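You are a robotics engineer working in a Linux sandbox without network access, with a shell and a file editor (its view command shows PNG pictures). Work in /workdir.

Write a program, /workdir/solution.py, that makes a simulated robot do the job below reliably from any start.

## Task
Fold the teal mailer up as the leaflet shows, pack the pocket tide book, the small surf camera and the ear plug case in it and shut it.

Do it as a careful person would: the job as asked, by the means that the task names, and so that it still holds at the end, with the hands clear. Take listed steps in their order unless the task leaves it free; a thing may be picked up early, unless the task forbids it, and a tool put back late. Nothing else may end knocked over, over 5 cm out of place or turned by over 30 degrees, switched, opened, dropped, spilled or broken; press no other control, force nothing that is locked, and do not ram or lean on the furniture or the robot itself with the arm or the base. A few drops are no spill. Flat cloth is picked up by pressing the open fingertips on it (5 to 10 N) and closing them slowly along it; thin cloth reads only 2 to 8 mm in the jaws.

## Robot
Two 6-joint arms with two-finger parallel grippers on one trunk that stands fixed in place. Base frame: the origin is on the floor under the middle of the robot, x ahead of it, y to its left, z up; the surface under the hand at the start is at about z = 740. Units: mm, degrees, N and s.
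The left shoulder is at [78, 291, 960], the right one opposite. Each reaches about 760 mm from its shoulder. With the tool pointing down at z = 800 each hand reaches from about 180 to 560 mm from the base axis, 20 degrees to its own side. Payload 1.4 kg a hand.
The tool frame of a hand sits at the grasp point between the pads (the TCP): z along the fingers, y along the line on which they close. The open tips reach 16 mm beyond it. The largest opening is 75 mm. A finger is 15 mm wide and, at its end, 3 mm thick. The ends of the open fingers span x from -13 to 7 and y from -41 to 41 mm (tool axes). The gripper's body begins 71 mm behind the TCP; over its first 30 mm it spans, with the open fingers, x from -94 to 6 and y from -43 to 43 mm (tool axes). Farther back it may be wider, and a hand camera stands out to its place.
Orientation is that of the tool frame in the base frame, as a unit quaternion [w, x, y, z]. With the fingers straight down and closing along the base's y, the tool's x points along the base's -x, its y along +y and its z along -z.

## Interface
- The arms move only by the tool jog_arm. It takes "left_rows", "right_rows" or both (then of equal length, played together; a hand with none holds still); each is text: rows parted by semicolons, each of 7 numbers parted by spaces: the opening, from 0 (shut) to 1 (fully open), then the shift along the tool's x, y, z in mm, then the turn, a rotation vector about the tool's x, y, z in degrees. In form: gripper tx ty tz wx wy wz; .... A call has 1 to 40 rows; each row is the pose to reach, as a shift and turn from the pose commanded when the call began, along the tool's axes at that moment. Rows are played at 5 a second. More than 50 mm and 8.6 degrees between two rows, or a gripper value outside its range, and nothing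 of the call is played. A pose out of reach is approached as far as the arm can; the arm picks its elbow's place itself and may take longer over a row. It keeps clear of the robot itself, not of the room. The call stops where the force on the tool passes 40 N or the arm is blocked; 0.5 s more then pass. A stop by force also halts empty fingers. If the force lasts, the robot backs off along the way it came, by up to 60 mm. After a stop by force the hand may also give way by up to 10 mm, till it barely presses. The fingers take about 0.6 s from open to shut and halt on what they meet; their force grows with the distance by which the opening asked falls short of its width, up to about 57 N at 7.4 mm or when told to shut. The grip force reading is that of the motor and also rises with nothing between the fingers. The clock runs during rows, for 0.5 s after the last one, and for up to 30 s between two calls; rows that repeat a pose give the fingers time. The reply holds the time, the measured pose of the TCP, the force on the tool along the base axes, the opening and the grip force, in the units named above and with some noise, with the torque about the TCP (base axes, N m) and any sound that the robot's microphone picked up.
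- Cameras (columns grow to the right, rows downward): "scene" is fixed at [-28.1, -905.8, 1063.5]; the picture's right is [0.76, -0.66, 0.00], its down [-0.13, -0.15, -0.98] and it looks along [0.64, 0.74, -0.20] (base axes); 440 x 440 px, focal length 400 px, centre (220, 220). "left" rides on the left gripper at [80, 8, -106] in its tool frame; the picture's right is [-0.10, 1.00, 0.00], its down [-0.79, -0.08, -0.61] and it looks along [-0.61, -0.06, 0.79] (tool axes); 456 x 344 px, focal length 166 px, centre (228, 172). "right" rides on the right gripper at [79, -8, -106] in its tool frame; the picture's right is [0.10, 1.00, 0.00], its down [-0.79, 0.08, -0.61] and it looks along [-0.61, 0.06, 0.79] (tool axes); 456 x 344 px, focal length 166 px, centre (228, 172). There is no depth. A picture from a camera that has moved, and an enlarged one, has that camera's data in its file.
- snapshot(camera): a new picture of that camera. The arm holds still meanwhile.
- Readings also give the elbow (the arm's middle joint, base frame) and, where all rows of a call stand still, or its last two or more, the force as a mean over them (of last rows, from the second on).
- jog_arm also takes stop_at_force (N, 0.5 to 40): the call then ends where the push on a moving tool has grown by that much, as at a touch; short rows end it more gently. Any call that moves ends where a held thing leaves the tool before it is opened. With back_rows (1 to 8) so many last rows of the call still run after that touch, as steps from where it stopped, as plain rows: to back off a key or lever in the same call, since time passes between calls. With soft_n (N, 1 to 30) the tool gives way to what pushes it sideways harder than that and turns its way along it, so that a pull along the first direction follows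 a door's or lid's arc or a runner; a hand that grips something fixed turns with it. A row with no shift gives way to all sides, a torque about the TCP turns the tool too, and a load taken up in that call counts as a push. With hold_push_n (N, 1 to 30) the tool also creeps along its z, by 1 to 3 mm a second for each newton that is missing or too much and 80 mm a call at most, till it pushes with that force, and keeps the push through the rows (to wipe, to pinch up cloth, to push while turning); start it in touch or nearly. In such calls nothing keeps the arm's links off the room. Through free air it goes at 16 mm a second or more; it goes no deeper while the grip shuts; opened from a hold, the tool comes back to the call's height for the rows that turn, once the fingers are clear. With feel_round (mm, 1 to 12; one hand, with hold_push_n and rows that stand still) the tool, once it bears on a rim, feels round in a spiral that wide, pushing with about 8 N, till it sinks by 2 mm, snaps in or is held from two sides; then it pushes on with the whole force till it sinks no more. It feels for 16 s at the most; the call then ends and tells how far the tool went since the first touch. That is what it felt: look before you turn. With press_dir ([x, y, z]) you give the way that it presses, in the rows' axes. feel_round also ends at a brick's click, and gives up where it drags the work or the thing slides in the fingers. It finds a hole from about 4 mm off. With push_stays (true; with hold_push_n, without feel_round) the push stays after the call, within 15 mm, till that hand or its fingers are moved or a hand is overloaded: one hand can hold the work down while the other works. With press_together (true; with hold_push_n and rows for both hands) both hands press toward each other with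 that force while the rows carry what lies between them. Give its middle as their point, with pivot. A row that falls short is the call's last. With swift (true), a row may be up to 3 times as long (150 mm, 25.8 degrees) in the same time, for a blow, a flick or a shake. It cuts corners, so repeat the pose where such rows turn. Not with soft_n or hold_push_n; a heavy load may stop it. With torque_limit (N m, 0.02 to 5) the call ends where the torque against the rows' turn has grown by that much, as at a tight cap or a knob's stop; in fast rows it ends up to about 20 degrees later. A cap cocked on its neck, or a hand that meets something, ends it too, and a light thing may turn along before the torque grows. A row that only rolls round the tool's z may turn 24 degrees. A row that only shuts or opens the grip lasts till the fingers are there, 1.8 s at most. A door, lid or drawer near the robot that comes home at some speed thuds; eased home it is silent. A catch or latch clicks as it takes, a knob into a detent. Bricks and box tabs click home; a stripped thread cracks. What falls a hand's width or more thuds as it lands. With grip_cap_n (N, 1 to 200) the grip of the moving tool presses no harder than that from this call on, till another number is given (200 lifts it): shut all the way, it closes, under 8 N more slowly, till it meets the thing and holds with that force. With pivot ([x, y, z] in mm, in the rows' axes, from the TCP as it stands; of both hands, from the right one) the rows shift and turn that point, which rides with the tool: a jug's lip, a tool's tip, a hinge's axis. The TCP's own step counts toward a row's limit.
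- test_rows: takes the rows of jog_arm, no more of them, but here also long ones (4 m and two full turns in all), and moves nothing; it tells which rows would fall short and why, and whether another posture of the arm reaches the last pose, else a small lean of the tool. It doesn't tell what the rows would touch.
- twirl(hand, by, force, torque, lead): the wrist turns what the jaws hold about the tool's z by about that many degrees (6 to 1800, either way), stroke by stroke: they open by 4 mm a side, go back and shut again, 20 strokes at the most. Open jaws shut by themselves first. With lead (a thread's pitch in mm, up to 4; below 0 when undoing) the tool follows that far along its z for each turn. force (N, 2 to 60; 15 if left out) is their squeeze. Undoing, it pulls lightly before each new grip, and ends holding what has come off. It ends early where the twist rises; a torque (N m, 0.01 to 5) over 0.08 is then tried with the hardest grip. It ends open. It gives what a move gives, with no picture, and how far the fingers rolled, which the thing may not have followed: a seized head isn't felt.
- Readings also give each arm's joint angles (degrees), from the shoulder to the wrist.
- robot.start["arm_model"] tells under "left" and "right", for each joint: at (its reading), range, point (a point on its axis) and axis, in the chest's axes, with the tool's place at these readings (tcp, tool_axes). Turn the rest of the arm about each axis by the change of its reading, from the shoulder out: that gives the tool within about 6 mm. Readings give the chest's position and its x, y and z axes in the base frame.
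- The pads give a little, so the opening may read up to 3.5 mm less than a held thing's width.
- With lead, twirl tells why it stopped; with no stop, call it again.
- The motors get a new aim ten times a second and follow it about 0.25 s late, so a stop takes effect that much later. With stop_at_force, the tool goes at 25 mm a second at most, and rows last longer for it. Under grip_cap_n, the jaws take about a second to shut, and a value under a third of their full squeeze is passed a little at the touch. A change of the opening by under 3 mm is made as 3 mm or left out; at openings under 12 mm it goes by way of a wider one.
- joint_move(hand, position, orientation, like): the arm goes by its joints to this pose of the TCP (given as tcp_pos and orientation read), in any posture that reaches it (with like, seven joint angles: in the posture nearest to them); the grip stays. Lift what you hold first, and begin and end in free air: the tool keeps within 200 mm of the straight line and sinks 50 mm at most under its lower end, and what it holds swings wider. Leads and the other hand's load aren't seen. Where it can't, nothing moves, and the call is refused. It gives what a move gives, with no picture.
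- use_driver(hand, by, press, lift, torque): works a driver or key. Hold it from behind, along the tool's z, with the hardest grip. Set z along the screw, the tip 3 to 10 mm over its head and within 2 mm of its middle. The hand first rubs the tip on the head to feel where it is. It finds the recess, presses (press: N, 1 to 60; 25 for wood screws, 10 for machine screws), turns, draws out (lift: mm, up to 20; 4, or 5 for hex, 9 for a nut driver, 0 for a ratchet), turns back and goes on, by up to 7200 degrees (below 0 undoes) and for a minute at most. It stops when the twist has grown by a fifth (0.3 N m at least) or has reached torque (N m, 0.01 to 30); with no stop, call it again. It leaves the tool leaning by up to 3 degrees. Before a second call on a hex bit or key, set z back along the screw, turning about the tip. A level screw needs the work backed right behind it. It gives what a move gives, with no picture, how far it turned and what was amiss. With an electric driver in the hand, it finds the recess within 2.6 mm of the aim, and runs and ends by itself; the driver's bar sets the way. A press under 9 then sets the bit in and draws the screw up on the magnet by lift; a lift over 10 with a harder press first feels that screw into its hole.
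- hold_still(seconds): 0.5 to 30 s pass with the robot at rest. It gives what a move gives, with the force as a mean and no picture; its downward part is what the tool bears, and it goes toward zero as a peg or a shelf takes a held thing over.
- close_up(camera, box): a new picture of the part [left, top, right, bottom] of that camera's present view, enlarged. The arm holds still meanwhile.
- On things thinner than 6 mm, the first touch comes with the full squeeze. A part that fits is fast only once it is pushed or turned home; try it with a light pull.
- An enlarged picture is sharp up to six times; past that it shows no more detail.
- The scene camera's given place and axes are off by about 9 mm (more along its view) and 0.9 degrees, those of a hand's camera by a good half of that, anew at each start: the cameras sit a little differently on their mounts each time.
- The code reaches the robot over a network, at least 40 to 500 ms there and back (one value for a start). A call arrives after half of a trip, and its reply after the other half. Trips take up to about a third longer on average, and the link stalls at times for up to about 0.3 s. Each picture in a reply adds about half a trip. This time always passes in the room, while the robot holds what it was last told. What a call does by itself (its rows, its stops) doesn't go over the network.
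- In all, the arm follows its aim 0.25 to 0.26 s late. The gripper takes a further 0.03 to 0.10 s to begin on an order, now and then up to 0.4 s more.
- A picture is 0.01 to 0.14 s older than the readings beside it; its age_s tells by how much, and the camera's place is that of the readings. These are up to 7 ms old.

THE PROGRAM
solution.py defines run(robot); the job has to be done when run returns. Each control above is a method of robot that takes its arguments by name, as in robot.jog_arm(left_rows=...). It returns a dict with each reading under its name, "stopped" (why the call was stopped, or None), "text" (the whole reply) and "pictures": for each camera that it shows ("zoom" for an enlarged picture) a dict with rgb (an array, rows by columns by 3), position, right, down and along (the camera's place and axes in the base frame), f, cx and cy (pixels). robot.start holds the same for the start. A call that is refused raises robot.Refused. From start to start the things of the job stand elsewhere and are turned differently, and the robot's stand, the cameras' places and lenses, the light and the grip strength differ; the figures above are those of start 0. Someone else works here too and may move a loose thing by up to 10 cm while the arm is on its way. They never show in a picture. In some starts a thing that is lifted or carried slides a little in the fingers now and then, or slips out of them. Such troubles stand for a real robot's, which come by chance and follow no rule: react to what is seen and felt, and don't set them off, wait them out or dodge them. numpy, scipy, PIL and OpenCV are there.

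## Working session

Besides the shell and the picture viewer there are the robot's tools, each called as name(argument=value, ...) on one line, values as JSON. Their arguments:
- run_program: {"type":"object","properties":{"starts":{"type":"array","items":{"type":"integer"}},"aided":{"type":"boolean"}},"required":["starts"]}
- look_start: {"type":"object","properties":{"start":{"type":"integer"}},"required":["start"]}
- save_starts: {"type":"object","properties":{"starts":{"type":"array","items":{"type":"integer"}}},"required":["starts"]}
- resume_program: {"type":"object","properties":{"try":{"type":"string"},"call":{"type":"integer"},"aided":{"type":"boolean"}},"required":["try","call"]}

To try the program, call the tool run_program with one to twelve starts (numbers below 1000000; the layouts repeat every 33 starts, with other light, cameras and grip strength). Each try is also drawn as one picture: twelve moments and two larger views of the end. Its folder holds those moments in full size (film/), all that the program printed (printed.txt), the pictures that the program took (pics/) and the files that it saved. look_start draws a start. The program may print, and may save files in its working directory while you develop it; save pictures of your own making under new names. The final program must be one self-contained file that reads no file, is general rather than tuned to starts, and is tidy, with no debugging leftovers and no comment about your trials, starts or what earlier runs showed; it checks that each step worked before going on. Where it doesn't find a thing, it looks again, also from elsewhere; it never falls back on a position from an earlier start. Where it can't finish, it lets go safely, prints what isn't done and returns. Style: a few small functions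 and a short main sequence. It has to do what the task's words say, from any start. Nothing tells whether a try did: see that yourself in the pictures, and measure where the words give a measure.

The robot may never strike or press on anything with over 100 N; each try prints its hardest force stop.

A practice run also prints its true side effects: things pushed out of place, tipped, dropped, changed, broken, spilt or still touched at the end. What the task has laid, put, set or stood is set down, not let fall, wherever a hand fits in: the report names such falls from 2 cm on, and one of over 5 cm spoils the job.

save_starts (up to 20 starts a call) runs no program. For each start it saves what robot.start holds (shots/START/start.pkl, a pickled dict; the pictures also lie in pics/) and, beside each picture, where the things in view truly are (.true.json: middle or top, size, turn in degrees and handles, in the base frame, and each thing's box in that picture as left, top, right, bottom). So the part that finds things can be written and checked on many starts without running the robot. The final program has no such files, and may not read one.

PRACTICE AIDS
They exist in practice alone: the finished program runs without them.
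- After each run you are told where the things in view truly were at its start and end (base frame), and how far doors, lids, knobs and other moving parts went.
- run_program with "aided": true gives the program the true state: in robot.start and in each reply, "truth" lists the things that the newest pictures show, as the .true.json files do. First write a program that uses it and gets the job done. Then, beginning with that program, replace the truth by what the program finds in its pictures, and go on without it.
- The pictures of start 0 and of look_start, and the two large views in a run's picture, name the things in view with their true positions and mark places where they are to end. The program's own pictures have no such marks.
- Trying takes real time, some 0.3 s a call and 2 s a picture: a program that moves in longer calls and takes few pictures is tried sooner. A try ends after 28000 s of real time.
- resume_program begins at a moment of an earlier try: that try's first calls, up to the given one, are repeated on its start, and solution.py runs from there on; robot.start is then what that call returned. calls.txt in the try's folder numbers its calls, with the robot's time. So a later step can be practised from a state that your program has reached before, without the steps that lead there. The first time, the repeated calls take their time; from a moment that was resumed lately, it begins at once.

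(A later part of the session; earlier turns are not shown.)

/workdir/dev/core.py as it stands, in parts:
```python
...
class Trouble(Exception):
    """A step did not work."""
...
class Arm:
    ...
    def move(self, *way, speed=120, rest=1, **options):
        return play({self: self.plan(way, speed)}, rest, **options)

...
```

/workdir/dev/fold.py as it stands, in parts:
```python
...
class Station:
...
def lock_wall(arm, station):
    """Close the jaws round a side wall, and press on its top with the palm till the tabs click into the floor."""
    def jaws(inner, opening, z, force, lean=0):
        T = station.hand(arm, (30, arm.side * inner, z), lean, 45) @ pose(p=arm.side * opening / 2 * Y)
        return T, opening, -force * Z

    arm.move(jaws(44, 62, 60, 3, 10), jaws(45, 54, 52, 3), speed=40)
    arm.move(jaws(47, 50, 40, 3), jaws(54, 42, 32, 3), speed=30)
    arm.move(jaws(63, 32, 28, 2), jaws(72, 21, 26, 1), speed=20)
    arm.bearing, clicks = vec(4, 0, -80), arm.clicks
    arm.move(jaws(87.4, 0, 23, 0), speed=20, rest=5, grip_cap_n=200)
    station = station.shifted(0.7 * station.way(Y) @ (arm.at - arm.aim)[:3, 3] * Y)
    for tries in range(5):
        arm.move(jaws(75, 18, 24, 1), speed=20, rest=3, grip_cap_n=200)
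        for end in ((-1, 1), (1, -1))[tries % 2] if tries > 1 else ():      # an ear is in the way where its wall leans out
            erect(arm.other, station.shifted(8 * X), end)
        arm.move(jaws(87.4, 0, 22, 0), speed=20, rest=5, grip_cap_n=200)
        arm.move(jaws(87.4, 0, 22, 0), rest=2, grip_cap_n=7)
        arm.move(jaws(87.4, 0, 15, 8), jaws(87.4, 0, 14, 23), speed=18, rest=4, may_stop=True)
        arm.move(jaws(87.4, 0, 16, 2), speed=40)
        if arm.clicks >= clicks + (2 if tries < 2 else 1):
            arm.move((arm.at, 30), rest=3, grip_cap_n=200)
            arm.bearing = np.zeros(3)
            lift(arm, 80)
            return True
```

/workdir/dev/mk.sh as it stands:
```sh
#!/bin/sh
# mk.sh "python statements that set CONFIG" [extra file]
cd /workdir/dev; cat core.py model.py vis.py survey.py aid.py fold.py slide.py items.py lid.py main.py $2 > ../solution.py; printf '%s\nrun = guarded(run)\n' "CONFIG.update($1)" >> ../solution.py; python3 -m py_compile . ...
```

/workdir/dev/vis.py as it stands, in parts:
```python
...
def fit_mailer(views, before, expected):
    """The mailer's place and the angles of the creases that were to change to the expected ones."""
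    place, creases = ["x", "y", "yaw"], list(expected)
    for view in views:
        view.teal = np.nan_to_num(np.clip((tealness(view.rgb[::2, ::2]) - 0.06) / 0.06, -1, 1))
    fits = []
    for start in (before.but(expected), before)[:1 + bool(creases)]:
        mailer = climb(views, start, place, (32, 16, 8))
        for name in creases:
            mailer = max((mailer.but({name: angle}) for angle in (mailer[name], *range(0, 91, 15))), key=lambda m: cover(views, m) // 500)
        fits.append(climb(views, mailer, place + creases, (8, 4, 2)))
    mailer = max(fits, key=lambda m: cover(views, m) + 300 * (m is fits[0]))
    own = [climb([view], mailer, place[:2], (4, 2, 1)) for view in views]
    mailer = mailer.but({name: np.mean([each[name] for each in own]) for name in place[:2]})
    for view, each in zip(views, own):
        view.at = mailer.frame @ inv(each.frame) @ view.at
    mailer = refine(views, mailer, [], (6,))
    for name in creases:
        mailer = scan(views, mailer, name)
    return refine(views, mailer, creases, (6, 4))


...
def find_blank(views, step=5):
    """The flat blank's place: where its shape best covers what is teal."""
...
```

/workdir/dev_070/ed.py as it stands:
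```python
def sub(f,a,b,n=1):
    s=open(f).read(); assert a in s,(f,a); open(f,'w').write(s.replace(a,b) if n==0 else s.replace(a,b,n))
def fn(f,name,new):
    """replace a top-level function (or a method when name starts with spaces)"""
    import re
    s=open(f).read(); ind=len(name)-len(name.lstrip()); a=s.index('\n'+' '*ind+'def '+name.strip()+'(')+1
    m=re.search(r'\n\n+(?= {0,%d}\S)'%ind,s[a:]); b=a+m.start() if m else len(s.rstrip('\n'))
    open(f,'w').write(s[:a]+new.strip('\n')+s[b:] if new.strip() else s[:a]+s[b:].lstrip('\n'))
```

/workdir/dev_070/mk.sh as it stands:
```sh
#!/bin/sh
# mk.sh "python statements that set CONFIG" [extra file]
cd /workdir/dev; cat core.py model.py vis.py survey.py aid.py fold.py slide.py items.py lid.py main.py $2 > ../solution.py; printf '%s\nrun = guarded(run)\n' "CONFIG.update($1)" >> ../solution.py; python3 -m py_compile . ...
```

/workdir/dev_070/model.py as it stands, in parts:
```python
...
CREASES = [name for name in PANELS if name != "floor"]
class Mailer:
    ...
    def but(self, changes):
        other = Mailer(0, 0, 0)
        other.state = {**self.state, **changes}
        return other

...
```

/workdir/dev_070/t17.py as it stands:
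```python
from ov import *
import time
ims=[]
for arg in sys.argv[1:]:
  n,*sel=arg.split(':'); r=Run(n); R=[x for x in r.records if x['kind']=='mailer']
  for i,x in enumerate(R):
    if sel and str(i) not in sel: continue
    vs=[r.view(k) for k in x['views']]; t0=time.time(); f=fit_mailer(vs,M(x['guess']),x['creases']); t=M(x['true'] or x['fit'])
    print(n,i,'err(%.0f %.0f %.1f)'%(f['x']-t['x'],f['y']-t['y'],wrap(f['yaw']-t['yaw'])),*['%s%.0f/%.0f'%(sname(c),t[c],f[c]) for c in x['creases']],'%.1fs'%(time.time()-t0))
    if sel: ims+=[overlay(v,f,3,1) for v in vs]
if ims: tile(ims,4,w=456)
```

```bash
cd /workdir/dev; python3 - <<'E'
from ed import *
sub('vis.py','''    fits = []
    for start in (before.but(expected), before)[:1 + bool(creases)]:
''','''    starts, fits = [before.but(expected)] + [before] * bool(creases), []
    if not any(starts[0][name] for name in CREASES):
        starts.append(find_blank(views) or before)
    for start in starts:
''')
sub('fold.py','''        arm.move(jaws(87.4, 0, 22, 0), rest=2, grip_cap_n=7)
''','''        if not 5 < arm.width < 15:
            raise Trouble("the wall is not between the jaws")
        arm.move(jaws(87.4, 0, 22, 0), rest=2, grip_cap_n=7)
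''')
E
cat t17.py; grep -h -o "w[0-9]*([0-9.]* g[0-9]*)" ../runs/10[12]*/log.txt ../runs/092*/log.txt | sort | uniq -c | sort -k2 | awk '{print $2}' | cut -d'(' -f2 | sort -n | uniq -c | tr '\n' ' '
```

```text
from ov import *
import time
from multiprocessing import Pool
def one(a):
    n,i,show=a; r=Run(n); R=[x for x in r.records if x['kind']=='mailer']; x=R[i]
    vs=[r.view(k) for k in x['views']]; t0=time.time(); g=M(x['guess'])
    before=M(x['before']) if 'before' in x else g.but({c:R[i-1]['fit'][c] for c in x['creases']})
    f=fit_mailer(vs,before,{c:g[c] for c in x['creases']}); t=M(x['true'] or x['fit'])
    e=[f['x']-t['x'],f['y']-t['y']]; bad=max(np.abs(e))>5 or any(abs(t[c]-f[c])>7 and t[c]!=0 for c in x['creases'] if c[0] not in('top','inner')) or any(f[c]>8 and t[c]<2 for c in x['creases'])
    return (bad or show,' '.join([n,str(i),'err(%.0f %.0f %.1f)'%(*e,wrap(f['yaw']-t['yaw'])),*['%s%.0f/%.0f'%(sname(c),t[c],f[c]) for c in x['creases']],'%.1fs'%(time.time()-t0)]),[overlay(v,f,3,1) for v in vs] if show else [])
jobs=[]
for arg in sys.argv[1:]:
    n,*sel=arg.split(':'); R=[x for x in Run(n).records if x['kind']=='mailer']
    jobs+=[(n,i,bool(sel)) for i in range(len(R)) if not sel or str(i) in sel]
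out=Pool(2).map(one,jobs); print(*[s for b,s,_ in out if b],len(out),sep='\n'); ims=[i for o in out for i in o[2]]
if ims: tile(ims,4,w=400)
      2 8.1       1 8.2       3 8.3       5 8.4       4 8.6       5 8.7       3 8.8       1 8.9       8 9.0       2 9.1       3 9.2       2 9.3       2 9.4       2 9.5       1 11.6 
```

```bash
cd /workdir/dev; ./mk.sh ""; sed -n 1,12p off.py; python3 t17.py 092_start43:0:1:2:3 | cut -c1-150; nproc
```

```text
"""offline helpers: fake arms, clearance of hand vs mailer, drawing"""
import sys
src=''.join(open('/workdir/dev/'+f).read() for f in ('core.py','model.py','vis.py','survey.py','fold.py','slide.py','items.py','lid.py'))
exec(src)
np.set_printoptions(precision=1, suppress=True, linewidth=200)
def note(*a): pass
def watch(*a): pass
class FakeRobot:
    start={s+k:v for s,y in (('left',150),('right',-150)) for k,v in (('_orientation',[0,0,1,0]),('_tcp_pos',[300,y,950]),('_grip_width',75))}
def fake(): return both_arms(FakeRobot())
def hand_parts(opening):
    parts=[]
092_start43 0 err(2 -1 -0.1) 0.4s
092_start43 1 err(2 -0 -0.4) 0.4s
092_start43 2 err(1 -1 -0.6) 0.4s
092_start43 3 err(1 -1 0.1) 0.4s
4
2
```

run_program(starts=[6,8,9,11,13,17,20,21], aided=true)

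```text
start 6: the program ran to its end; ended at 1784 s after 1003 calls; force stops 1, the hardest at 40 N; side effects: none; picture: runs/105_start6/film.png
truly, at the start (base frame, mm): teal mailer middle [321.0, 35.0, 741.0], turned -76.0 degrees; pocket tide book middle [402.0, 311.0, 748.0], turned -6.0 degrees; teal mailer inside top [325.0, 36.0, 743.0], turned -76.0 degrees; small surf camera middle [285.0, -328.0, 752.0], turned -20.0 degrees; ear plug case middle [293.0, 347.0, 749.0], turned 110.0 degrees; teal mailer left inner wall middle [276.0, 221.0, 741.0], turned to 0.0 degrees (shut 90.0, open 0.0); teal mailer front wall middle [238.0, 15.0, 741.0], turned to 0.0 degrees (shut 90.0, open 0.0); teal mailer left wall top middle [284.0, 188.0, 741.0], turned to 0.0 degrees (shut 90.0, open 0.0); teal mailer right front ear middle [265.0, -93.0, 741.0], turned to -0.0 degrees (shut 90.0, open 0.0); teal mailer left outer wall middle [292.0, 154.0, 741.0], turned to -0.0 degrees (shut 90.0, open 0.0); teal mailer right outer wall middle [350.0, -84.0, 741.0], turned to -0.0 degrees (shut 90.0, open 0.0); teal mailer left back ear middle [377.0, 163.0, 741.0], turned to 0.0 degrees (shut 90.0, open 0.0); teal mailer right wall top middle [358.0, -118.0, 741.0], turned to 0.0 degrees (shut 90.0, open 0.0); teal mailer right inner wall middle [366.0, -152.0, 741.0], turned to 0.0 degrees (shut 90.0, open 0.0); teal mailer left front ear middle [213.0, 123.0, 741.0], turned to -0.0 degrees (shut 90.0, open 0.0); teal mailer back wall middle [404.0, 55.0, 741.0], turned to -0.0 degrees (shut 90.0, open 0.0)
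truly, at the end (base frame, mm): teal mailer middle [446.0, 91.0, 741.0], turned -93.0 degrees; pocket tide book middle [441.0, 49.0, 751.0], turned 0.0 degrees; teal mailer inside top [450.0, 90.0, 743.0], turned -93.0 degrees; small surf camera middle [414.0, 116.0, 755.0], turned -92.0 degrees; ear plug case middle [467.0, 120.0, 752.0], turned -49.0 degrees; teal mailer left wall top middle [450.0, 178.0, 805.0], turned to 85.2 degrees (shut 90.0, open 0.0); teal mailer left lid wing middle [445.0, 168.0, 793.0], turned to 94.6 degrees (shut 90.0, open 0.0); teal mailer left outer wall middle [450.0, 182.0, 773.0], turned to 89.6 degrees (shut 90.0, open 0.0); teal mailer left inner wall middle [449.0, 174.0, 774.0], turned to 94.1 degrees (shut 90.0, open 0.0); teal mailer tuck flap middle [395.0, 93.0, 799.0], turned to 100.4 degrees (shut 90.0, open 0.0); teal mailer lid middle [447.0, 91.0, 816.0], turned to 76.6 degrees (shut 90.0, open 0.0); teal mailer front wall middle [391.0, 93.0, 773.0], turned to 89.4 degrees (shut 90.0, open 0.0); teal mailer back wall middle [499.0, 88.0, 773.0], turned to 91.2 degrees (shut 90.0, open 0.0); teal mailer right lid wing middle [439.0, 13.0, 793.0], turned to 94.1 degrees (shut 90.0, open 0.0); teal mailer right wall top middle [442.0, 3.0, 805.0], turned to 89.5 degrees (shut 90.0, open 0.0); teal mailer right inner wall middle [442.0, 7.0, 774.0], turned to 89.8 degrees (shut 90.0, open 0.0)
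truly, parts that move: teal mailer left inner wall turns from 90 (shut) to 0 (open) degrees: 0 at the start, -0.1 to 110.3 on the way, 94.1 at the end; teal mailer front wall turns from 90 (shut) to 0 (open) degrees: 0 at the start, 0 to 142.4 on the way, 89.4 at the end; teal mailer left wall top turns from 90 (shut) to 0 (open) degrees: 0 at the start, -0.3 to 97 on the way, 85.2 at the end; teal mailer right front ear turns from 90 (shut) to 0 (open) degrees: -0 at the start, -12.4 to 151 on the way, 89.5 at the end; teal mailer left outer wall turns from 90 (shut) to 0 (open) degrees: -0 at the start, -0 to 90.7 on the way, 89.6 at the end; teal mailer right outer wall turns from 90 (shut) to 0 (open) degrees: -0 at the start, -0 to 90.4 on the way, 89.6 at the end; teal mailer left back ear turns from 90 (shut) to 0 (open) degrees: 0 at the start, -60.6 to 168.1 on the way, 89.5 at the end; teal mailer right wall top turns from 90 (shut) to 0 (open) degrees: 0 at the start, -0.1 to 99.3 on the way, 89.5 at the end
Not done: shutting the lid, and the steps after it.

start 8: the program ran to its end; ended at 1450 s after 754 calls; force stops 1, the hardest at 40 N; side effects: none; picture: runs/105_start8/film.png
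truly, at the start (base frame, mm): teal mailer middle [474.0, 177.0, 741.0], turned -142.0 degrees; pocket tide book middle [391.0, 387.0, 748.0], turned 94.0 degrees; teal mailer inside top [476.0, 174.0, 743.0], turned -142.0 degrees; small surf camera middle [417.0, -70.0, 752.0], turned 123.0 degrees; ear plug case middle [591.0, 426.0, 749.0], turned -5.0 degrees; teal mailer right inner wall middle [323.0, 59.0, 741.0], turned to -0.0 degrees (shut 90.0, open 0.0); teal mailer right wall top middle [350.0, 80.0, 741.0], turned to -0.0 degrees (shut 90.0, open 0.0); teal mailer right outer wall middle [377.0, 101.0, 741.0], turned to -0.0 degrees (shut 90.0, open 0.0); teal mailer right front ear middle [334.0, 174.0, 741.0], turned to -0.0 degrees (shut 90.0, open 0.0); teal mailer right back ear middle [438.0, 42.0, 741.0], turned to 0.0 degrees (shut 90.0, open 0.0); teal mailer front wall middle [421.0, 244.0, 741.0], turned to 0.0 degrees (shut 90.0, open 0.0); teal mailer right lid wing middle [498.0, -20.0, 741.0], turned to 0.0 degrees (shut 90.0, open 0.0); teal mailer left front ear middle [509.0, 312.0, 741.0], turned to -0.0 degrees (shut 90.0, open 0.0); teal mailer back wall middle [527.0, 110.0, 741.0], turned to -0.0 degrees (shut 90.0, open 0.0); teal mailer left outer wall middle [570.0, 253.0, 741.0], turned to -0.0 degrees (shut 90.0, open 0.0); teal mailer lid middle [579.0, 44.0, 741.0], turned to -0.0 degrees (shut 90.0, open 0.0)
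truly, at the end (base frame, mm): teal mailer middle [453.0, 74.0, 759.0], turned -90.0 degrees; pocket tide book middle [527.0, 537.0, 748.0], turned -2.0 degrees; teal mailer inside top [457.0, 74.0, 759.0], turned -90.0 degrees; small surf camera middle [397.0, -356.0, 752.0], turned 88.0 degrees; ear plug case middle [433.0, 542.0, 749.0], turned -21.0 degrees; teal mailer left inner wall middle [453.0, 266.0, 760.0], turned to -0.1 degrees (shut 90.0, open 0.0); teal mailer left wall top middle [453.0, 231.0, 760.0], turned to -0.1 degrees (shut 90.0, open 0.0); teal mailer left front ear middle [433.0, 160.0, 799.0], turned to 92.8 degrees (shut 90.0, open 0.0); teal mailer left outer wall middle [453.0, 197.0, 759.0], turned to 0.2 degrees (shut 90.0, open 0.0); teal mailer front wall middle [410.0, 74.0, 807.0], turned to 86.6 degrees (shut 90.0, open 0.0); teal mailer left back ear middle [531.0, 161.0, 769.0], turned to 91.8 degrees (shut 90.0, open 0.0); teal mailer right inner wall middle [453.0, -117.0, 760.0], turned to 0.1 degrees (shut 90.0, open 0.0); teal mailer right wall top middle [453.0, -83.0, 759.0], turned to 0.4 degrees (shut 90.0, open 0.0)
truly, parts that move: teal mailer right inner wall turns from 90 (shut) to 0 (open) degrees: -0 at the start, -0.1 to 0.1 on the way, 0.1 at the end; teal mailer right wall top turns from 90 (shut) to 0 (open) degrees: -0 at the start, -0 to 0.8 on the way, 0.4 at the end; teal mailer right outer wall turns from 90 (shut) to 0 (open) degrees: -0 at the start, -0 to 2.8 on the way, 0 at the end; teal mailer right front ear turns from 90 (shut) to 0 (open) degrees: -0 at the start, -22.5 to 156.7 on the way, 91 at the end; teal mailer right back ear turns from 90 (shut) to 0 (open) degrees: 0 at the start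, -29 to 128.9 on the way, 75.1 at the end; teal mailer front wall turns from 90 (shut) to 0 (open) degrees: 0 at the start, 0 to 146.2 on the way, 86.6 at the end; teal mailer right lid wing turns from 90 (shut) to 0 (open) degrees: 0 at the start, -40.2 to 0.1 on the way, -11 at the end; teal mailer left front ear turns from 90 (shut) to 0 (open) degrees: -0 at the start, -22.5 to 156.8 on the way, 92.8 at the end
Not done: folding the right ears, and the steps after it.

start 9: the program ran to its end; ended at 1468 s after 908 calls; force stops 5, the hardest at 40 N; side effects: none; picture: runs/105_start9/film.png
truly, at the start (base frame, mm): teal mailer middle [394.0, -67.0, 741.0], turned -76.0 degrees; pocket tide book middle [475.0, 265.0, 748.0], turned 149.0 degrees; teal mailer inside top [398.0, -66.0, 743.0], turned -76.0 degrees; small surf camera middle [335.0, -362.0, 752.0], turned -117.0 degrees; ear plug case middle [301.0, 332.0, 749.0], turned 177.0 degrees; teal mailer left inner wall middle [347.0, 118.0, 741.0], turned to 0.0 degrees (shut 90.0, open 0.0); teal mailer left wall top middle [355.0, 85.0, 741.0], turned to 0.0 degrees (shut 90.0, open 0.0); teal mailer left outer wall middle [364.0, 51.0, 741.0], turned to -0.0 degrees (shut 90.0, open 0.0); teal mailer left front ear middle [285.0, 19.0, 741.0], turned to -0.0 degrees (shut 90.0, open 0.0); teal mailer left back ear middle [448.0, 61.0, 741.0], turned to 0.0 degrees (shut 90.0, open 0.0); teal mailer front wall middle [312.0, -89.0, 741.0], turned to 0.0 degrees (shut 90.0, open 0.0); teal mailer right front ear middle [341.0, -196.0, 741.0], turned to -0.0 degrees (shut 90.0, open 0.0); teal mailer left lid wing middle [533.0, 74.0, 741.0], turned to 0.0 degrees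 (shut 90.0, open 0.0); teal mailer right outer wall middle [425.0, -186.0, 741.0], turned to -0.0 degrees (shut 90.0, open 0.0); teal mailer back wall middle [477.0, -46.0, 741.0], turned to -0.0 degrees (shut 90.0, open 0.0); teal mailer right wall top middle [434.0, -220.0, 741.0], turned to 0.0 degrees (shut 90.0, open 0.0)
truly, at the end (base frame, mm): teal mailer middle [437.0, 96.0, 741.0], turned -91.0 degrees; pocket tide book middle [433.0, 54.0, 751.0], turned 179.0 degrees; teal mailer inside top [441.0, 96.0, 743.0], turned -91.0 degrees; small surf camera middle [335.0, -362.0, 752.0], turned -117.0 degrees; ear plug case middle [344.0, 566.0, 749.0], turned 171.0 degrees; teal mailer left wall top middle [439.0, 183.0, 805.0], turned to 89.3 degrees (shut 90.0, open 0.0); teal mailer left lid wing middle [495.0, 197.0, 857.0], turned to 0.4 degrees (shut 90.0, open 0.0); teal mailer left outer wall middle [439.0, 187.0, 773.0], turned to 89.6 degrees (shut 90.0, open 0.0); teal mailer left inner wall middle [439.0, 180.0, 774.0], turned to 90.0 degrees (shut 90.0, open 0.0); teal mailer tuck flap middle [494.0, 94.0, 937.0], turned to 0.6 degrees (shut 90.0, open 0.0); teal mailer front wall middle [383.0, 97.0, 773.0], turned to 89.4 degrees (shut 90.0, open 0.0); teal mailer lid middle [493.0, 95.0, 857.0], turned to -0.4 degrees (shut 90.0, open 0.0); leaflet middle [645.0, -439.0, 873.0], turned -102.0 degrees; teal mailer back wall middle [491.0, 95.0, 773.0], turned to 89.4 degrees (shut 90.0, open 0.0); teal mailer right wall top middle [435.0, 8.0, 805.0], turned to 89.9 degrees (shut 90.0, open 0.0); teal mailer right lid wing middle [490.0, -8.0, 857.0], turned to 0.1 degrees (shut 90.0, open 0.0)
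truly, parts that move: teal mailer left inner wall turns from 90 (shut) to 0 (open) degrees: 0 at the start, -0.1 to 110.9 on the way, 90 at the end; teal mailer left wall top turns from 90 (shut) to 0 (open) degrees: 0 at the start, -0.2 to 92.4 on the way, 89.3 at the end; teal mailer left outer wall turns from 90 (shut) to 0 (open) degrees: -0 at the start, -0 to 90.8 on the way, 89.6 at the end; teal mailer left front ear turns from 90 (shut) to 0 (open) degrees: -0 at the start, -8.8 to 155.8 on the way, 89.5 at the end; teal mailer left back ear turns from 90 (shut) to 0 (open) degrees: 0 at the start, -63.2 to 170.9 on the way, 89.5 at the end; teal mailer front wall turns from 90 (shut) to 0 (open) degrees: 0 at the start, 0 to 140.4 on the way, 89.4 at the end; teal mailer right front ear turns from 90 (shut) to 0 (open) degrees: -0 at the start, -8.8 to 154.5 on the way, 89.5 at the end; teal mailer left lid wing turns from 90 (shut) to 0 (open) degrees: 0 at the start, 0 to 0.5 on the way, 0.4 at the end
Not done: packing the case, and the steps after it.

start 11: the program ran to its end; ended at 1459 s after 812 calls; force stops 0; side effects: none; picture: runs/105_start11/film.png
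truly, at the start (base frame, mm): teal mailer middle [401.0, 217.0, 741.0], turned -132.0 degrees; pocket tide book middle [459.0, 499.0, 748.0], turned 111.0 degrees; teal mailer inside top [404.0, 215.0, 743.0], turned -132.0 degrees; small surf camera middle [271.0, -278.0, 752.0], turned -51.0 degrees; ear plug case middle [246.0, 299.0, 749.0], turned 113.0 degrees; teal mailer right inner wall middle [273.0, 74.0, 741.0], turned to 0.0 degrees (shut 90.0, open 0.0); teal mailer right wall top middle [296.0, 100.0, 741.0], turned to 0.0 degrees (shut 90.0, open 0.0); teal mailer front wall middle [337.0, 274.0, 741.0], turned to 0.0 degrees (shut 90.0, open 0.0); teal mailer right outer wall middle [319.0, 126.0, 741.0], turned to -0.0 degrees (shut 90.0, open 0.0); teal mailer right back ear middle [389.0, 78.0, 741.0], turned to 0.0 degrees (shut 90.0, open 0.0); teal mailer left front ear middle [412.0, 356.0, 741.0], turned to -0.0 degrees (shut 90.0, open 0.0); teal mailer right front ear middle [264.0, 190.0, 741.0], turned to -0.0 degrees (shut 90.0, open 0.0); teal mailer right lid wing middle [459.0, 28.0, 741.0], turned to 0.0 degrees (shut 90.0, open 0.0); teal mailer left outer wall middle [482.0, 309.0, 741.0], turned to -0.0 degrees (shut 90.0, open 0.0); teal mailer left wall top middle [505.0, 335.0, 741.0], turned to 0.0 degrees (shut 90.0, open 0.0); teal mailer back wall middle [465.0, 160.0, 741.0], turned to -0.0 degrees (shut 90.0, open 0.0)
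truly, at the end (base frame, mm): teal mailer middle [437.0, 98.0, 741.0], turned -87.0 degrees; teal mailer inside top [441.0, 98.0, 743.0], turned -87.0 degrees; small surf camera middle [413.0, 124.0, 755.0], turned -89.0 degrees; ear plug case middle [456.0, 127.0, 752.0], turned -7.0 degrees; teal mailer left wall top middle [433.0, 186.0, 805.0], turned to 89.2 degrees (shut 90.0, open 0.0); teal mailer left front ear middle [403.0, 184.0, 772.0], turned to 89.5 degrees (shut 90.0, open 0.0); teal mailer left lid wing middle [430.0, 175.0, 794.0], turned to 95.7 degrees (shut 90.0, open 0.0); teal mailer left outer wall middle [433.0, 189.0, 773.0], turned to 89.6 degrees (shut 90.0, open 0.0); teal mailer left inner wall middle [433.0, 182.0, 774.0], turned to 90.1 degrees (shut 90.0, open 0.0); teal mailer left back ear middle [463.0, 187.0, 771.0], turned to 89.5 degrees (shut 90.0, open 0.0); teal mailer tuck flap middle [387.0, 96.0, 801.0], turned to 101.1 degrees (shut 90.0, open 0.0); teal mailer lid middle [439.0, 98.0, 817.0], turned to 75.4 degrees (shut 90.0, open 0.0); teal mailer front wall middle [383.0, 95.0, 773.0], turned to 89.4 degrees (shut 90.0, open 0.0); teal mailer back wall middle [491.0, 100.0, 773.0], turned to 91.2 degrees (shut 90.0, open 0.0); teal mailer right lid wing middle [437.0, 19.0, 794.0], turned to 90.9 degrees (shut 90.0, open 0.0)
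truly, parts that move: teal mailer right inner wall turns from 90 (shut) to 0 (open) degrees: 0 at the start, 0 to 107 on the way, 88.9 at the end; teal mailer right wall top turns from 90 (shut) to 0 (open) degrees: 0 at the start, 0 to 98.6 on the way, 90.4 at the end; teal mailer front wall turns from 90 (shut) to 0 (open) degrees: 0 at the start, 0 to 140 on the way, 89.4 at the end; teal mailer right outer wall turns from 90 (shut) to 0 (open) degrees: -0 at the start, -0 to 90.4 on the way, 89.6 at the end; teal mailer right back ear turns from 90 (shut) to 0 (open) degrees: 0 at the start, -49.3 to 154.6 on the way, 89.5 at the end; teal mailer left front ear turns from 90 (shut) to 0 (open) degrees: -0 at the start, -8.2 to 155.4 on the way, 89.5 at the end; teal mailer right front ear turns from 90 (shut) to 0 (open) degrees: -0 at the start, -8.2 to 153 on the way, 89.5 at the end; teal mailer right lid wing turns from 90 (shut) to 0 (open) degrees: 0 at the start, -0.9 to 153.4 on the way, 90.9 at the end

start 13: the program ran to its end; ended at 284 s after 226 calls; force stops 0; side effects: none; picture: runs/105_start13/film.png
truly, at the start (base frame, mm): teal mailer middle [433.0, -20.0, 741.0], turned -111.0 degrees; pocket tide book middle [356.0, 221.0, 748.0], turned -168.0 degrees; teal mailer inside top [437.0, -22.0, 743.0], turned -111.0 degrees; small surf camera middle [539.0, -280.0, 752.0], turned 14.0 degrees; ear plug case middle [655.0, 131.0, 749.0], turned 66.0 degrees; teal mailer left front ear middle [394.0, 114.0, 741.0], turned to -0.0 degrees (shut 90.0, open 0.0); teal mailer front wall middle [354.0, 10.0, 741.0], turned to 0.0 degrees (shut 90.0, open 0.0); teal mailer left outer wall middle [477.0, 94.0, 741.0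], turned to -0.0 degrees (shut 90.0, open 0.0); teal mailer right front ear middle [315.0, -94.0, 741.0], turned to -0.0 degrees (shut 90.0, open 0.0); teal mailer left wall top middle [489.0, 127.0, 741.0], turned to 0.0 degrees (shut 90.0, open 0.0); teal mailer right wall top middle [378.0, -167.0, 741.0], turned to 0.0 degrees (shut 90.0, open 0.0); teal mailer right outer wall middle [390.0, -135.0, 741.0], turned to -0.0 degrees (shut 90.0, open 0.0); teal mailer right inner wall middle [365.0, -199.0, 741.0], turned to 0.0 degrees (shut 90.0, open 0.0); teal mailer left inner wall middle [501.0, 159.0, 741.0], turned to 0.0 degrees (shut 90.0, open 0.0); teal mailer right back ear middle [473.0, -154.0, 741.0], turned to 0.0 degrees (shut 90.0, open 0.0); teal mailer left back ear middle [551.0, 54.0, 741.0], turned to 0.0 degrees (shut 90.0, open 0.0)
truly, at the end (base frame, mm): teal mailer middle [433.0, -20.0, 741.0], turned -111.0 degrees; pocket tide book middle [356.0, 221.0, 748.0], turned -168.0 degrees; teal mailer inside top [437.0, -22.0, 743.0], turned -111.0 degrees; small surf camera middle [539.0, -280.0, 752.0], turned 14.0 degrees; ear plug case middle [655.0, 131.0, 749.0], turned 66.0 degrees; teal mailer right inner wall middle [365.0, -199.0, 741.0], turned to 0.0 degrees (shut 90.0, open 0.0); teal mailer right wall top middle [378.0, -167.0, 741.0], turned to 0.0 degrees (shut 90.0, open 0.0); teal mailer right outer wall middle [390.0, -135.0, 741.0], turned to -0.0 degrees (shut 90.0, open 0.0); teal mailer left front ear middle [394.0, 114.0, 741.0], turned to -0.0 degrees (shut 90.0, open 0.0); teal mailer right front ear middle [315.0, -94.0, 741.0], turned to -0.0 degrees (shut 90.0, open 0.0); teal mailer right back ear middle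 [473.0, -154.0, 741.0], turned to 0.0 degrees (shut 90.0, open 0.0); teal mailer left inner wall middle [501.0, 159.0, 741.0], turned to 0.0 degrees (shut 90.0, open 0.0); teal mailer left wall top middle [489.0, 127.0, 741.0], turned to 0.0 degrees (shut 90.0, open 0.0); teal mailer left outer wall middle [477.0, 94.0, 741.0], turned to -0.0 degrees (shut 90.0, open 0.0); teal mailer right lid wing middle [556.0, -176.0, 741.0], turned to 0.0 degrees (shut 90.0, open 0.0); teal mailer front wall middle [354.0, 10.0, 741.0], turned to 0.0 degrees (shut 90.0, open 0.0)
truly, parts that move: teal mailer left front ear turns from 90 (shut) to 0 (open) degrees: -0 at the start, -0 to -0 on the way, -0 at the end; teal mailer front wall turns from 90 (shut) to 0 (open) degrees: 0 at the start, 0 to 0 on the way, 0 at the end; teal mailer left outer wall turns from 90 (shut) to 0 (open) degrees: -0 at the start, -0 to -0 on the way, -0 at the end; teal mailer right front ear turns from 90 (shut) to 0 (open) degrees: -0 at the start, -0 to -0 on the way, -0 at the end; teal mailer left wall top turns from 90 (shut) to 0 (open) degrees: 0 at the start, 0 to 0 on the way, 0 at the end; teal mailer right wall top turns from 90 (shut) to 0 (open) degrees: 0 at the start, 0 to 0 on the way, 0 at the end; teal mailer right outer wall turns from 90 (shut) to 0 (open) degrees: -0 at the start, -0 to -0 on the way, -0 at the end; teal mailer right inner wall turns from 90 (shut) to 0 (open) degrees: 0 at the start, 0 to 0 on the way, 0 at the end
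Not done: setting the camera aside, and the steps after it.

start 17: the program ran to its end; ended at 1621 s after 898 calls; force stops 0; side effects: none; picture: runs/105_start17/film.png
truly, at the start (base frame, mm): teal mailer middle [481.0, 127.0, 741.0], turned 56.0 degrees; pocket tide book middle [412.0, 414.0, 748.0], turned 90.0 degrees; teal mailer inside top [477.0, 130.0, 743.0], turned 56.0 degrees; small surf camera middle [314.0, -170.0, 752.0], turned -21.0 degrees; ear plug case middle [472.0, 564.0, 749.0], turned 165.0 degrees; teal mailer left inner wall middle [374.0, -32.0, 741.0], turned to 0.0 degrees (shut 90.0, open 0.0); teal mailer left back ear middle [349.0, 82.0, 741.0], turned to 0.0 degrees (shut 90.0, open 0.0); teal mailer left wall top middle [393.0, -3.0, 741.0], turned to 0.0 degrees (shut 90.0, open 0.0); teal mailer left outer wall middle [413.0, 26.0, 741.0], turned to -0.0 degrees (shut 90.0, open 0.0); teal mailer left lid wing middle [282.0, 136.0, 741.0], turned to 0.0 degrees (shut 90.0, open 0.0); teal mailer tuck flap middle [273.0, 266.0, 741.0], turned to -0.0 degrees (shut 90.0, open 0.0); teal mailer right lid wing middle [396.0, 307.0, 741.0], turned to 0.0 degrees (shut 90.0, open 0.0); teal mailer lid middle [340.0, 222.0, 741.0], turned to -0.0 degrees (shut 90.0, open 0.0); teal mailer left front ear middle [489.0, -12.0, 741.0], turned to -0.0 degrees (shut 90.0, open 0.0); teal mailer back wall middle [409.0, 175.0, 741.0], turned to -0.0 degrees (shut 90.0, open 0.0); teal mailer right back ear middle [472.0, 267.0, 741.0], turned to 0.0 degrees (shut 90.0, open 0.0)
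truly, at the end (base frame, mm): teal mailer middle [446.0, 108.0, 741.0], turned -87.0 degrees; teal mailer inside top [450.0, 109.0, 743.0], turned -87.0 degrees; small surf camera middle [415.0, 131.0, 755.0], turned -86.0 degrees; ear plug case middle [462.0, 140.0, 752.0], turned 137.0 degrees; teal mailer left wall top middle [440.0, 196.0, 805.0], turned to 84.3 degrees (shut 90.0, open 0.0); teal mailer left front ear middle [410.0, 194.0, 772.0], turned to 89.5 degrees (shut 90.0, open 0.0); teal mailer left lid wing middle [437.0, 186.0, 793.0], turned to 94.5 degrees (shut 90.0, open 0.0); teal mailer left outer wall middle [440.0, 199.0, 773.0], turned to 89.6 degrees (shut 90.0, open 0.0); teal mailer left inner wall middle [441.0, 192.0, 774.0], turned to 95.1 degrees (shut 90.0, open 0.0); teal mailer left back ear middle [470.0, 198.0, 771.0], turned to 89.5 degrees (shut 90.0, open 0.0); teal mailer tuck flap middle [396.0, 105.0, 799.0], turned to 100.6 degrees (shut 90.0, open 0.0); teal mailer lid middle [447.0, 108.0, 816.0], turned to 76.4 degrees (shut 90.0, open 0.0); teal mailer front wall middle [392.0, 105.0, 773.0], turned to 89.4 degrees (shut 90.0, open 0.0); teal mailer back wall middle [499.0, 112.0, 773.0], turned to 91.2 degrees (shut 90.0, open 0.0); teal mailer right lid wing middle [447.0, 29.0, 793.0], turned to 91.5 degrees (shut 90.0, open 0.0); teal mailer right wall top middle [451.0, 21.0, 805.0], turned to 89.9 degrees (shut 90.0, open 0.0)
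truly, parts that move: teal mailer left inner wall turns from 90 (shut) to 0 (open) degrees: 0 at the start, -0.1 to 111 on the way, 95.1 at the end; teal mailer left back ear turns from 90 (shut) to 0 (open) degrees: 0 at the start, -38.1 to 151.1 on the way, 89.5 at the end; teal mailer left wall top turns from 90 (shut) to 0 (open) degrees: 0 at the start, 0 to 98.4 on the way, 84.3 at the end; teal mailer left outer wall turns from 90 (shut) to 0 (open) degrees: -0 at the start, -0 to 90.4 on the way, 89.6 at the end; teal mailer left lid wing turns from 90 (shut) to 0 (open) degrees: 0 at the start, 0 to 161.2 on the way, 94.5 at the end; teal mailer tuck flap turns from 90 (shut) to 0 (open) degrees: -0 at the start, -1.3 to 138 on the way, 100.6 at the end; teal mailer right lid wing turns from 90 (shut) to 0 (open) degrees: 0 at the start, -0.2 to 154.4 on the way, 91.5 at the end; teal mailer lid turns from 90 (shut) to 0 (open) degrees: -0 at the start, -5.8 to 81.5 on the way, 76.4 at the end
Not done: shutting the lid, and the steps after it.

start 20: the program ran to its end; ended at 1469 s after 850 calls; force stops 0; side effects: none; picture: runs/105_start20/film.png
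truly, at the start (base frame, mm): teal mailer middle [437.0, 218.0, 741.0], turned -124.0 degrees; pocket tide book middle [381.0, 473.0, 748.0], turned 22.0 degrees; teal mailer inside top [440.0, 215.0, 743.0], turned -124.0 degrees; small surf camera middle [308.0, -65.0, 752.0], turned 105.0 degrees; ear plug case middle [293.0, 377.0, 749.0], turned -38.0 degrees; teal mailer right inner wall middle [329.0, 59.0, 741.0], turned to 0.0 degrees (shut 90.0, open 0.0); teal mailer right wall top middle [348.0, 88.0, 741.0], turned to 0.0 degrees (shut 90.0, open 0.0); teal mailer right outer wall middle [368.0, 116.0, 741.0], turned to -0.0 degrees (shut 90.0, open 0.0); teal mailer right front ear middle [305.0, 173.0, 741.0], turned to -0.0 degrees (shut 90.0, open 0.0); teal mailer right back ear middle [444.0, 78.0, 741.0], turned to 0.0 degrees (shut 90.0, open 0.0); teal mailer front wall middle [366.0, 266.0, 741.0], turned to 0.0 degrees (shut 90.0, open 0.0); teal mailer left front ear middle [430.0, 357.0, 741.0], turned to -0.0 degrees (shut 90.0, open 0.0); teal mailer right lid wing middle [519.0, 37.0, 741.0], turned to 0.0 degrees (shut 90.0, open 0.0); teal mailer left outer wall middle [506.0, 319.0, 741.0], turned to -0.0 degrees (shut 90.0, open 0.0); teal mailer back wall middle [508.0, 169.0, 741.0], turned to -0.0 degrees (shut 90.0, open 0.0); teal mailer left wall top middle [525.0, 348.0, 741.0], turned to 0.0 degrees (shut 90.0, open 0.0)
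truly, at the end (base frame, mm): teal mailer middle [455.0, 98.0, 741.0], turned -92.0 degrees; teal mailer inside top [459.0, 98.0, 743.0], turned -92.0 degrees; small surf camera middle [433.0, 127.0, 755.0], turned 85.0 degrees; teal mailer left wall top middle [458.0, 185.0, 805.0], turned to 89.0 degrees (shut 90.0, open 0.0); teal mailer left front ear middle [428.0, 187.0, 772.0], turned to 89.5 degrees (shut 90.0, open 0.0); teal mailer left outer wall middle [459.0, 189.0, 773.0], turned to 89.6 degrees (shut 90.0, open 0.0); teal mailer left inner wall middle [458.0, 182.0, 774.0], turned to 90.4 degrees (shut 90.0, open 0.0); teal mailer left back ear middle [488.0, 184.0, 771.0], turned to 89.5 degrees (shut 90.0, open 0.0); teal mailer front wall middle [401.0, 100.0, 773.0], turned to 89.2 degrees (shut 90.0, open 0.0); teal mailer tuck flap middle [404.0, 100.0, 772.0], turned to 88.3 degrees (shut 90.0, open 0.0); teal mailer lid middle [455.0, 98.0, 802.0], turned to 91.3 degrees (shut 90.0, open 0.0); teal mailer back wall middle [508.0, 96.0, 773.0], turned to 91.2 degrees (shut 90.0, open 0.0); teal mailer right wall top middle [451.0, 10.0, 805.0], turned to 86.7 degrees (shut 90.0, open 0.0); leaflet middle [726.0, -326.0, 873.0], turned -99.0 degrees; teal mailer right front ear middle [421.0, 11.0, 772.0], turned to 89.5 degrees (shut 90.0, open 0.0)
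truly, parts that move: teal mailer right inner wall turns from 90 (shut) to 0 (open) degrees: 0 at the start, 0 to 105.2 on the way, 92.6 at the end; teal mailer right wall top turns from 90 (shut) to 0 (open) degrees: 0 at the start, 0 to 99.4 on the way, 86.7 at the end; teal mailer right outer wall turns from 90 (shut) to 0 (open) degrees: -0 at the start, -0 to 90.4 on the way, 89.6 at the end; teal mailer right front ear turns from 90 (shut) to 0 (open) degrees: -0 at the start, -11.4 to 149.6 on the way, 89.5 at the end; teal mailer right back ear turns from 90 (shut) to 0 (open) degrees: 0 at the start, -44.5 to 158.7 on the way, 89.5 at the end; teal mailer front wall turns from 90 (shut) to 0 (open) degrees: 0 at the start, 0 to 141.9 on the way, 89.2 at the end; teal mailer left front ear turns from 90 (shut) to 0 (open) degrees: -0 at the start, -11.4 to 153.5 on the way, 89.5 at the end; teal mailer right lid wing turns from 90 (shut) to 0 (open) degrees: 0 at the start, -1.3 to 169.9 on the way, 100.9 at the end

start 21: the program ran to its end; ended at 1701 s after 919 calls; force stops 0; side effects: lost mailer lid is still touched; lost mailer flap is still touched; picture: runs/105_start21/film.png
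truly, at the start (base frame, mm): teal mailer middle [506.0, 23.0, 741.0], turned 28.0 degrees; pocket tide book middle [522.0, 325.0, 748.0], turned 86.0 degrees; teal mailer inside top [504.0, 26.0, 743.0], turned 28.0 degrees; small surf camera middle [462.0, -305.0, 752.0], turned -48.0 degrees; ear plug case middle [272.0, 409.0, 749.0], turned -27.0 degrees; teal mailer left inner wall middle [337.0, -67.0, 741.0], turned to 0.0 degrees (shut 90.0, open 0.0); teal mailer tuck flap middle [390.0, 244.0, 741.0], turned to -0.0 degrees (shut 90.0, open 0.0); teal mailer left wall top middle [367.0, -51.0, 741.0], turned to 0.0 degrees (shut 90.0, open 0.0); teal mailer left outer wall middle [398.0, -34.0, 741.0], turned to -0.0 degrees (shut 90.0, open 0.0); teal mailer lid middle [427.0, 173.0, 741.0], turned to -0.0 degrees (shut 90.0, open 0.0); teal mailer left lid wing middle [336.0, 125.0, 741.0], turned to 0.0 degrees (shut 90.0, open 0.0); teal mailer left front ear middle [447.0, -103.0, 741.0], turned to -0.0 degrees (shut 90.0, open 0.0); teal mailer left back ear middle [369.0, 45.0, 741.0], turned to 0.0 degrees (shut 90.0, open 0.0); teal mailer right lid wing middle [518.0, 221.0, 741.0], turned to 0.0 degrees (shut 90.0, open 0.0); teal mailer back wall middle [466.0, 99.0, 741.0], turned to -0.0 degrees (shut 90.0, open 0.0); teal mailer right back ear middle [565.0, 149.0, 741.0], turned to 0.0 degrees (shut 90.0, open 0.0)
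truly, at the end (base frame, mm): teal mailer middle [266.0, 365.0, 847.0], turned -1.0 degrees; small surf camera middle [216.0, 341.0, 863.0], turned -2.0 degrees; ear plug case middle [219.0, 384.0, 871.0], turned -58.0 degrees; teal mailer lid middle [289.0, 406.0, 973.0], turned to -19.3 degrees (shut 90.0, open 0.0); teal mailer tuck flap middle [296.0, 385.0, 1012.0], turned to 119.9 degrees (shut 90.0, open 0.0); teal mailer left lid wing middle [212.0, 384.0, 989.0], turned to 92.6 degrees (shut 90.0, open 0.0); teal mailer right lid wing middle [366.0, 382.0, 961.0], turned to 93.7 degrees (shut 90.0, open 0.0); teal mailer back wall middle [275.0, 409.0, 891.0], turned to 88.6 degrees (shut 90.0, open 0.0); teal mailer left wall top middle [191.0, 349.0, 922.0], turned to 86.0 degrees (shut 90.0, open 0.0); teal mailer left back ear middle [187.0, 388.0, 899.0], turned to 89.5 degrees (shut 90.0, open 0.0); teal mailer left inner wall middle [189.0, 358.0, 892.0], turned to 93.3 degrees (shut 90.0, open 0.0); teal mailer left outer wall middle [182.0, 358.0, 893.0], turned to 89.6 degrees (shut 90.0, open 0.0); teal mailer right wall top middle [363.0, 347.0, 891.0], turned to 87.6 degrees (shut 90.0, open 0.0); teal mailer left front ear middle [183.0, 329.0, 883.0], turned to 89.5 degrees (shut 90.0, open 0.0); teal mailer right back ear middle [360.0, 386.0, 869.0], turned to 89.5 degrees (shut 90.0, open 0.0); teal mailer front wall middle [268.0, 305.0, 862.0], turned to 89.7 degrees (shut 90.0, open 0.0)
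truly, parts that move: teal mailer left inner wall turns from 90 (shut) to 0 (open) degrees: 0 at the start, -0.1 to 111.3 on the way, 93.3 at the end; teal mailer tuck flap turns from 90 (shut) to 0 (open) degrees: -0 at the start, -1.1 to 143.1 on the way, 119.9 at the end; teal mailer left wall top turns from 90 (shut) to 0 (open) degrees: 0 at the start, -0.1 to 98.2 on the way, 86 at the end; teal mailer left outer wall turns from 90 (shut) to 0 (open) degrees: -0 at the start, -0 to 90.5 on the way, 89.6 at the end; teal mailer lid turns from 90 (shut) to 0 (open) degrees: -0 at the start, -19.5 to 50.5 on the way, -19.3 at the end; teal mailer left lid wing turns from 90 (shut) to 0 (open) degrees: 0 at the start, 0 to 157.9 on the way, 92.6 at the end; teal mailer left front ear turns from 90 (shut) to 0 (open) degrees: -0 at the start, -9.5 to 156.7 on the way, 89.5 at the end; teal mailer left back ear turns from 90 (shut) to 0 (open) degrees: 0 at the start, -43.7 to 156.2 on the way, 89.5 at the end
Not done: shutting the lid, and the steps after it.
```

```bash
cd /workdir/dev; python3 sm.py 105
```

```text
105_start11 -> shutting the lid t1459 | l5..7 r2..5 | [3 -39 11] 1 0 ; [19 28 12] -9 0 ; [-24 27 15] -91 0
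  ?see (439 91 -92) err(0 -2 -1) Lo90/89 Lt90/36 Li90/77 ba88/88 after folding the left outer wa
  ?see (443 87 -91) err(-1 -0 0) Ro90/89 Rt90/32 Ri89/87 ba88/89 after folding the left inner wa
  ?see (437 87 -88) err(1 -4 -1) li75/107 tu101/86 after folding the lid's left wi
105_start13 -> finding the mailer t108 |  | 
  TROUBLE set_aside the right hand cannot reach [759 -265 834]
  TROUBLE set_aside the right hand cannot reach [759 -265 834]
  TROUBLE set_aside the right hand cannot reach [759 -265 834]
  TROUBLE set_aside the right hand cannot reach [759 -265 834]
  TROUBLE set_aside the right hand cannot reach [759 -265 834]
105_start17 -> folding the lid's left wing t1327 | l3..7 r4..6 | [6 -41 11] 3 0 ; [20 30 12] 132 0 ; [-28 26 15] -91 0
  ?see (440 93 -90) err(-0 0 -1) Lo90/89 Lt84/37 Li96/78 ba88/88 after folding the left outer wa
  ?see (448 94 -90) err(-2 1 -1) Ro90/87 Rt90/39 Ri90/85 ba88/89 after folding the left inner wa
  ?see (436 106 -87) err(0 1 -1) li76/79 tu101/93 after folding the lid's left wi
  AGAIN shutting the lid | see (436 106 -87) err(0 1 -1) li76/79 tu101/93
  ?see (436 106 -87) err(1 0 -1) li76/78 tu100/92 after folding the lid's left wi
  AGAIN shutting the lid | see (436 106 -87) err(1 0 -1) li76/78 tu100/92
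  ?see (436 106 -87) err(0 -1 -1) li77/79 tu100/92 after folding the lid's left wi
  AGAIN shutting the lid | see (436 106 -87) err(0 -1 -1) li77/79 tu100/92
  ?see (436 106 -87) err(0 -1 -1) li77/79 tu100/92 after folding the lid's left wi
  AGAIN shutting the lid | see (436 106 -87) err(0 -1 -1) li77/79 tu100/92
  ?see (436 106 -88) err(0 -2 -0) li76/79 tu101/91 after folding the lid's left wi
  AGAIN shutting the lid | see (436 106 -88) err(0 -2 -0) li76/79 tu101/91
105_start20 -> shutting the lid t1469 | l6..8 r0..4 | [6 -39 11] 0 0 ; [23 29 12] -91 0 ; [-24 27 15] 90 0
  ?see (436 93 -92) err(0 1 -0) Lo90/89 Lt89/24 Li90/103 ba88/87 after folding the left outer wa
  ?see (441 91 -91) err(1 2 -0) Ro90/89 Rt85/46 Ri94/-12 ba88/89 after folding the left inner wa
  AGAIN folding the lid's right wing | see (445 86 -94) err(2 0 -0) li-0/3 tu75/71 Rw37/35
  ?see (447 87 -95) err(1 -0 0) li66/69 tu105/97 after folding the lid's left wi
  AGAIN shutting the lid | see (447 87 -95) err(1 -0 0) li66/69 tu105/97
  ?see (446 87 -95) err(1 0 -0) li91/107 tu88/88 after folding the lid's left wi
105_start21 -> folding the lid's left wing t1518 | l3..4 r3..3 | [-0 -39 11] -1 0 ; [23 30 12] -141 0 ; [-24 27 15] -92 0
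  TROUBLE set_aside the book was not between the jaws
  ?see (437 93 -93) err(-2 -0 -0) Lo90/90 Lt90/37 Li90/91 ba88/88 after folding the left outer wa
  ?see (443 90 -92) err(-3 1 0) Ro90/89 Rt88/32 Ri92/86 ba88/89 after folding the left inner wa
  TROUBLE facing a hand fell short of its way
  ?see (265 363 -1) err(288 -121 -71) li-19/82 tu117/-2 after folding the lid's left wi
  AGAIN shutting the lid | see (265 363 -1) err(288 -121 -71) li-19/82 tu117/-2
  TROUBLE shut the right hand cannot reach [627 108 930]
  TROUBLE see the left hand cannot reach [549 432 950]
  TROUBLE shut the right hand cannot reach [627 108 930]
  TROUBLE see the left hand cannot reach [549 432 950]
  TROUBLE shut the right hand cannot reach [627 108 930]
  TROUBLE see the left hand cannot reach [549 432 950]
  TROUBLE shut the right hand cannot reach [627 108 930]
  TROUBLE see the left hand cannot reach [549 432 950]
105_start6 -> folding the lid's left wing t1468 | l5..9 r4..6 | [-2 -42 11] -2 0 ; [18 27 12] -50 0 ; [-24 23 15] -95 0
  ?see (438 95 -93) err(0 -0 -0) Lo90/90 Lt85/17 Li95/108 ba88/88 after folding the left outer wa
  ?see (443 98 -93) err(-1 0 0) Ro90/89 Rt90/29 Ri90/92 ba88/89 after folding the left inner wa
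  ?item err [-3 15] 81 after packing the book t1049
  TROUBLE facing stopped in row 4 (left hand):  40 N (the readings are from after the stop); the commanded pose is now the measured one
  ?item err [-3 17] -48 after packing the book t1049
  TROUBLE facing it found no way there; nothing moved
  ?see (434 100 -91) err(2 1 1) li49/51 tu89/100 after folding the lid's left wi
  AGAIN shutting the lid | see (434 100 -91) err(2 1 1) li49/51 tu89/100
  AGAIN shutting the lid | see (437 101 -91) err(1 2 -0) li73/74 tu102/96
  AGAIN shutting the lid | see (437 101 -91) err(1 3 -0) li76/77 tu100/95
  ?see (437 102 -91) err(1 2 -0) li77/80 tu100/91 after folding the lid's left wi
  AGAIN shutting the lid | see (437 102 -91) err(1 2 -0) li77/80 tu100/91
  ?see (437 102 -92) err(0 2 1) li77/80 tu100/89 after folding the lid's left wi
  AGAIN shutting the lid | see (437 102 -92) err(0 2 1) li77/80 tu100/89
105_start8 -> folding the left ears t888 | l4..4 r5..6 | 
  TROUBLE set_aside the book was not between the jaws
  TROUBLE bring_blank stopped in row 4 (right hand):  40 N (the readings are from after the stop); the commanded pose is now the measured
  ?see (499 75 -0) err(1 1 -0) fr84/74 ba81/83 after raising the back wall t59
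  AGAIN raising the front wall | see (499 75 -0) err(1 1 -0) fr84/74 ba81/83
  AGAIN folding the right ears | see (443 89 -89) err(0 1 -0) Rfe93/93 Rbe76/75 fr88/87 ba38/37
  AGAIN folding the right ears | see (444 89 -89) err(1 1 0) Rfe93/93 Rbe72/72 fr88/87 ba30/29
  ?see (447 89 -89) err(9 4 -1) Rfe93/102 Rbe74/68 fr86/82 ba28/7 after folding the left ears t88
  AGAIN folding the right ears | see (447 89 -89) err(9 4 -1) Rfe93/102 Rbe74/68 fr86/82 ba28/7
  ?see (449 91 -88) err(5 3 -0) Rfe93/94 Rbe74/70 fr87/101 ba20/5 after folding the left ears t88
  AGAIN folding the right ears | see (449 91 -88) err(5 3 -0) Rfe93/94 Rbe74/70 fr87/101 ba20/5
  ?see (453 92 -87) err(12 -2 -1) Rfe91/90 Rbe75/73 fr87/88 ba25/3 after folding the left ears t88
  AGAIN folding the right ears | see (453 92 -87) err(12 -2 -1) Rfe91/90 Rbe75/73 fr87/88 ba25/3
105_start9 -> packing the book t1104 | l5..9 r5..6 | 
  AGAIN folding the right ears | see (433 96 -91) err(3 -1 -1) Rfe92/92 Rbe-18/-18 fr84/83 ba90/90
  ?see (438 99 -93) err(-1 -2 -1) Lo90/89 Lt89/29 Li90/8 ba88/87 after folding the left outer wa
  ?see (439 95 -91) err(-0 -3 -1) Ro90/87 Rt90/50 Ri89/64 ba88/89 after folding the left inner wa
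  ?item err [15 0] -1 after folding the right inner w
  ?item err [11 6] 9 after packing the book t1104
  TROUBLE facing stopped in row 4 (left hand):  40 N (the readings are from after the stop); the commanded pose is now the measured one
  ?item err [12 7] 10 after packing the book t1104
  TROUBLE facing stopped in row 4 (left hand):  40 N (the readings are from after the stop); the commanded pose is now the measured one
  ?item err [12 6] 10 after packing the book t1104
  TROUBLE facing stopped in row 4 (left hand):  40 N (the readings are from after the stop); the commanded pose is now the measured one
  ?item err [13 7] -75 after packing the book t1104
  TROUBLE facing stopped in row 4 (left hand):  40 N (the readings are from after the stop); the commanded pose is now the measured one
  ?item err [13 7] 57 after packing the book t1104
  TROUBLE facing stopped in row 4 (left hand):  40 N (the readings are from after the stop); the commanded pose is now the measured one
```

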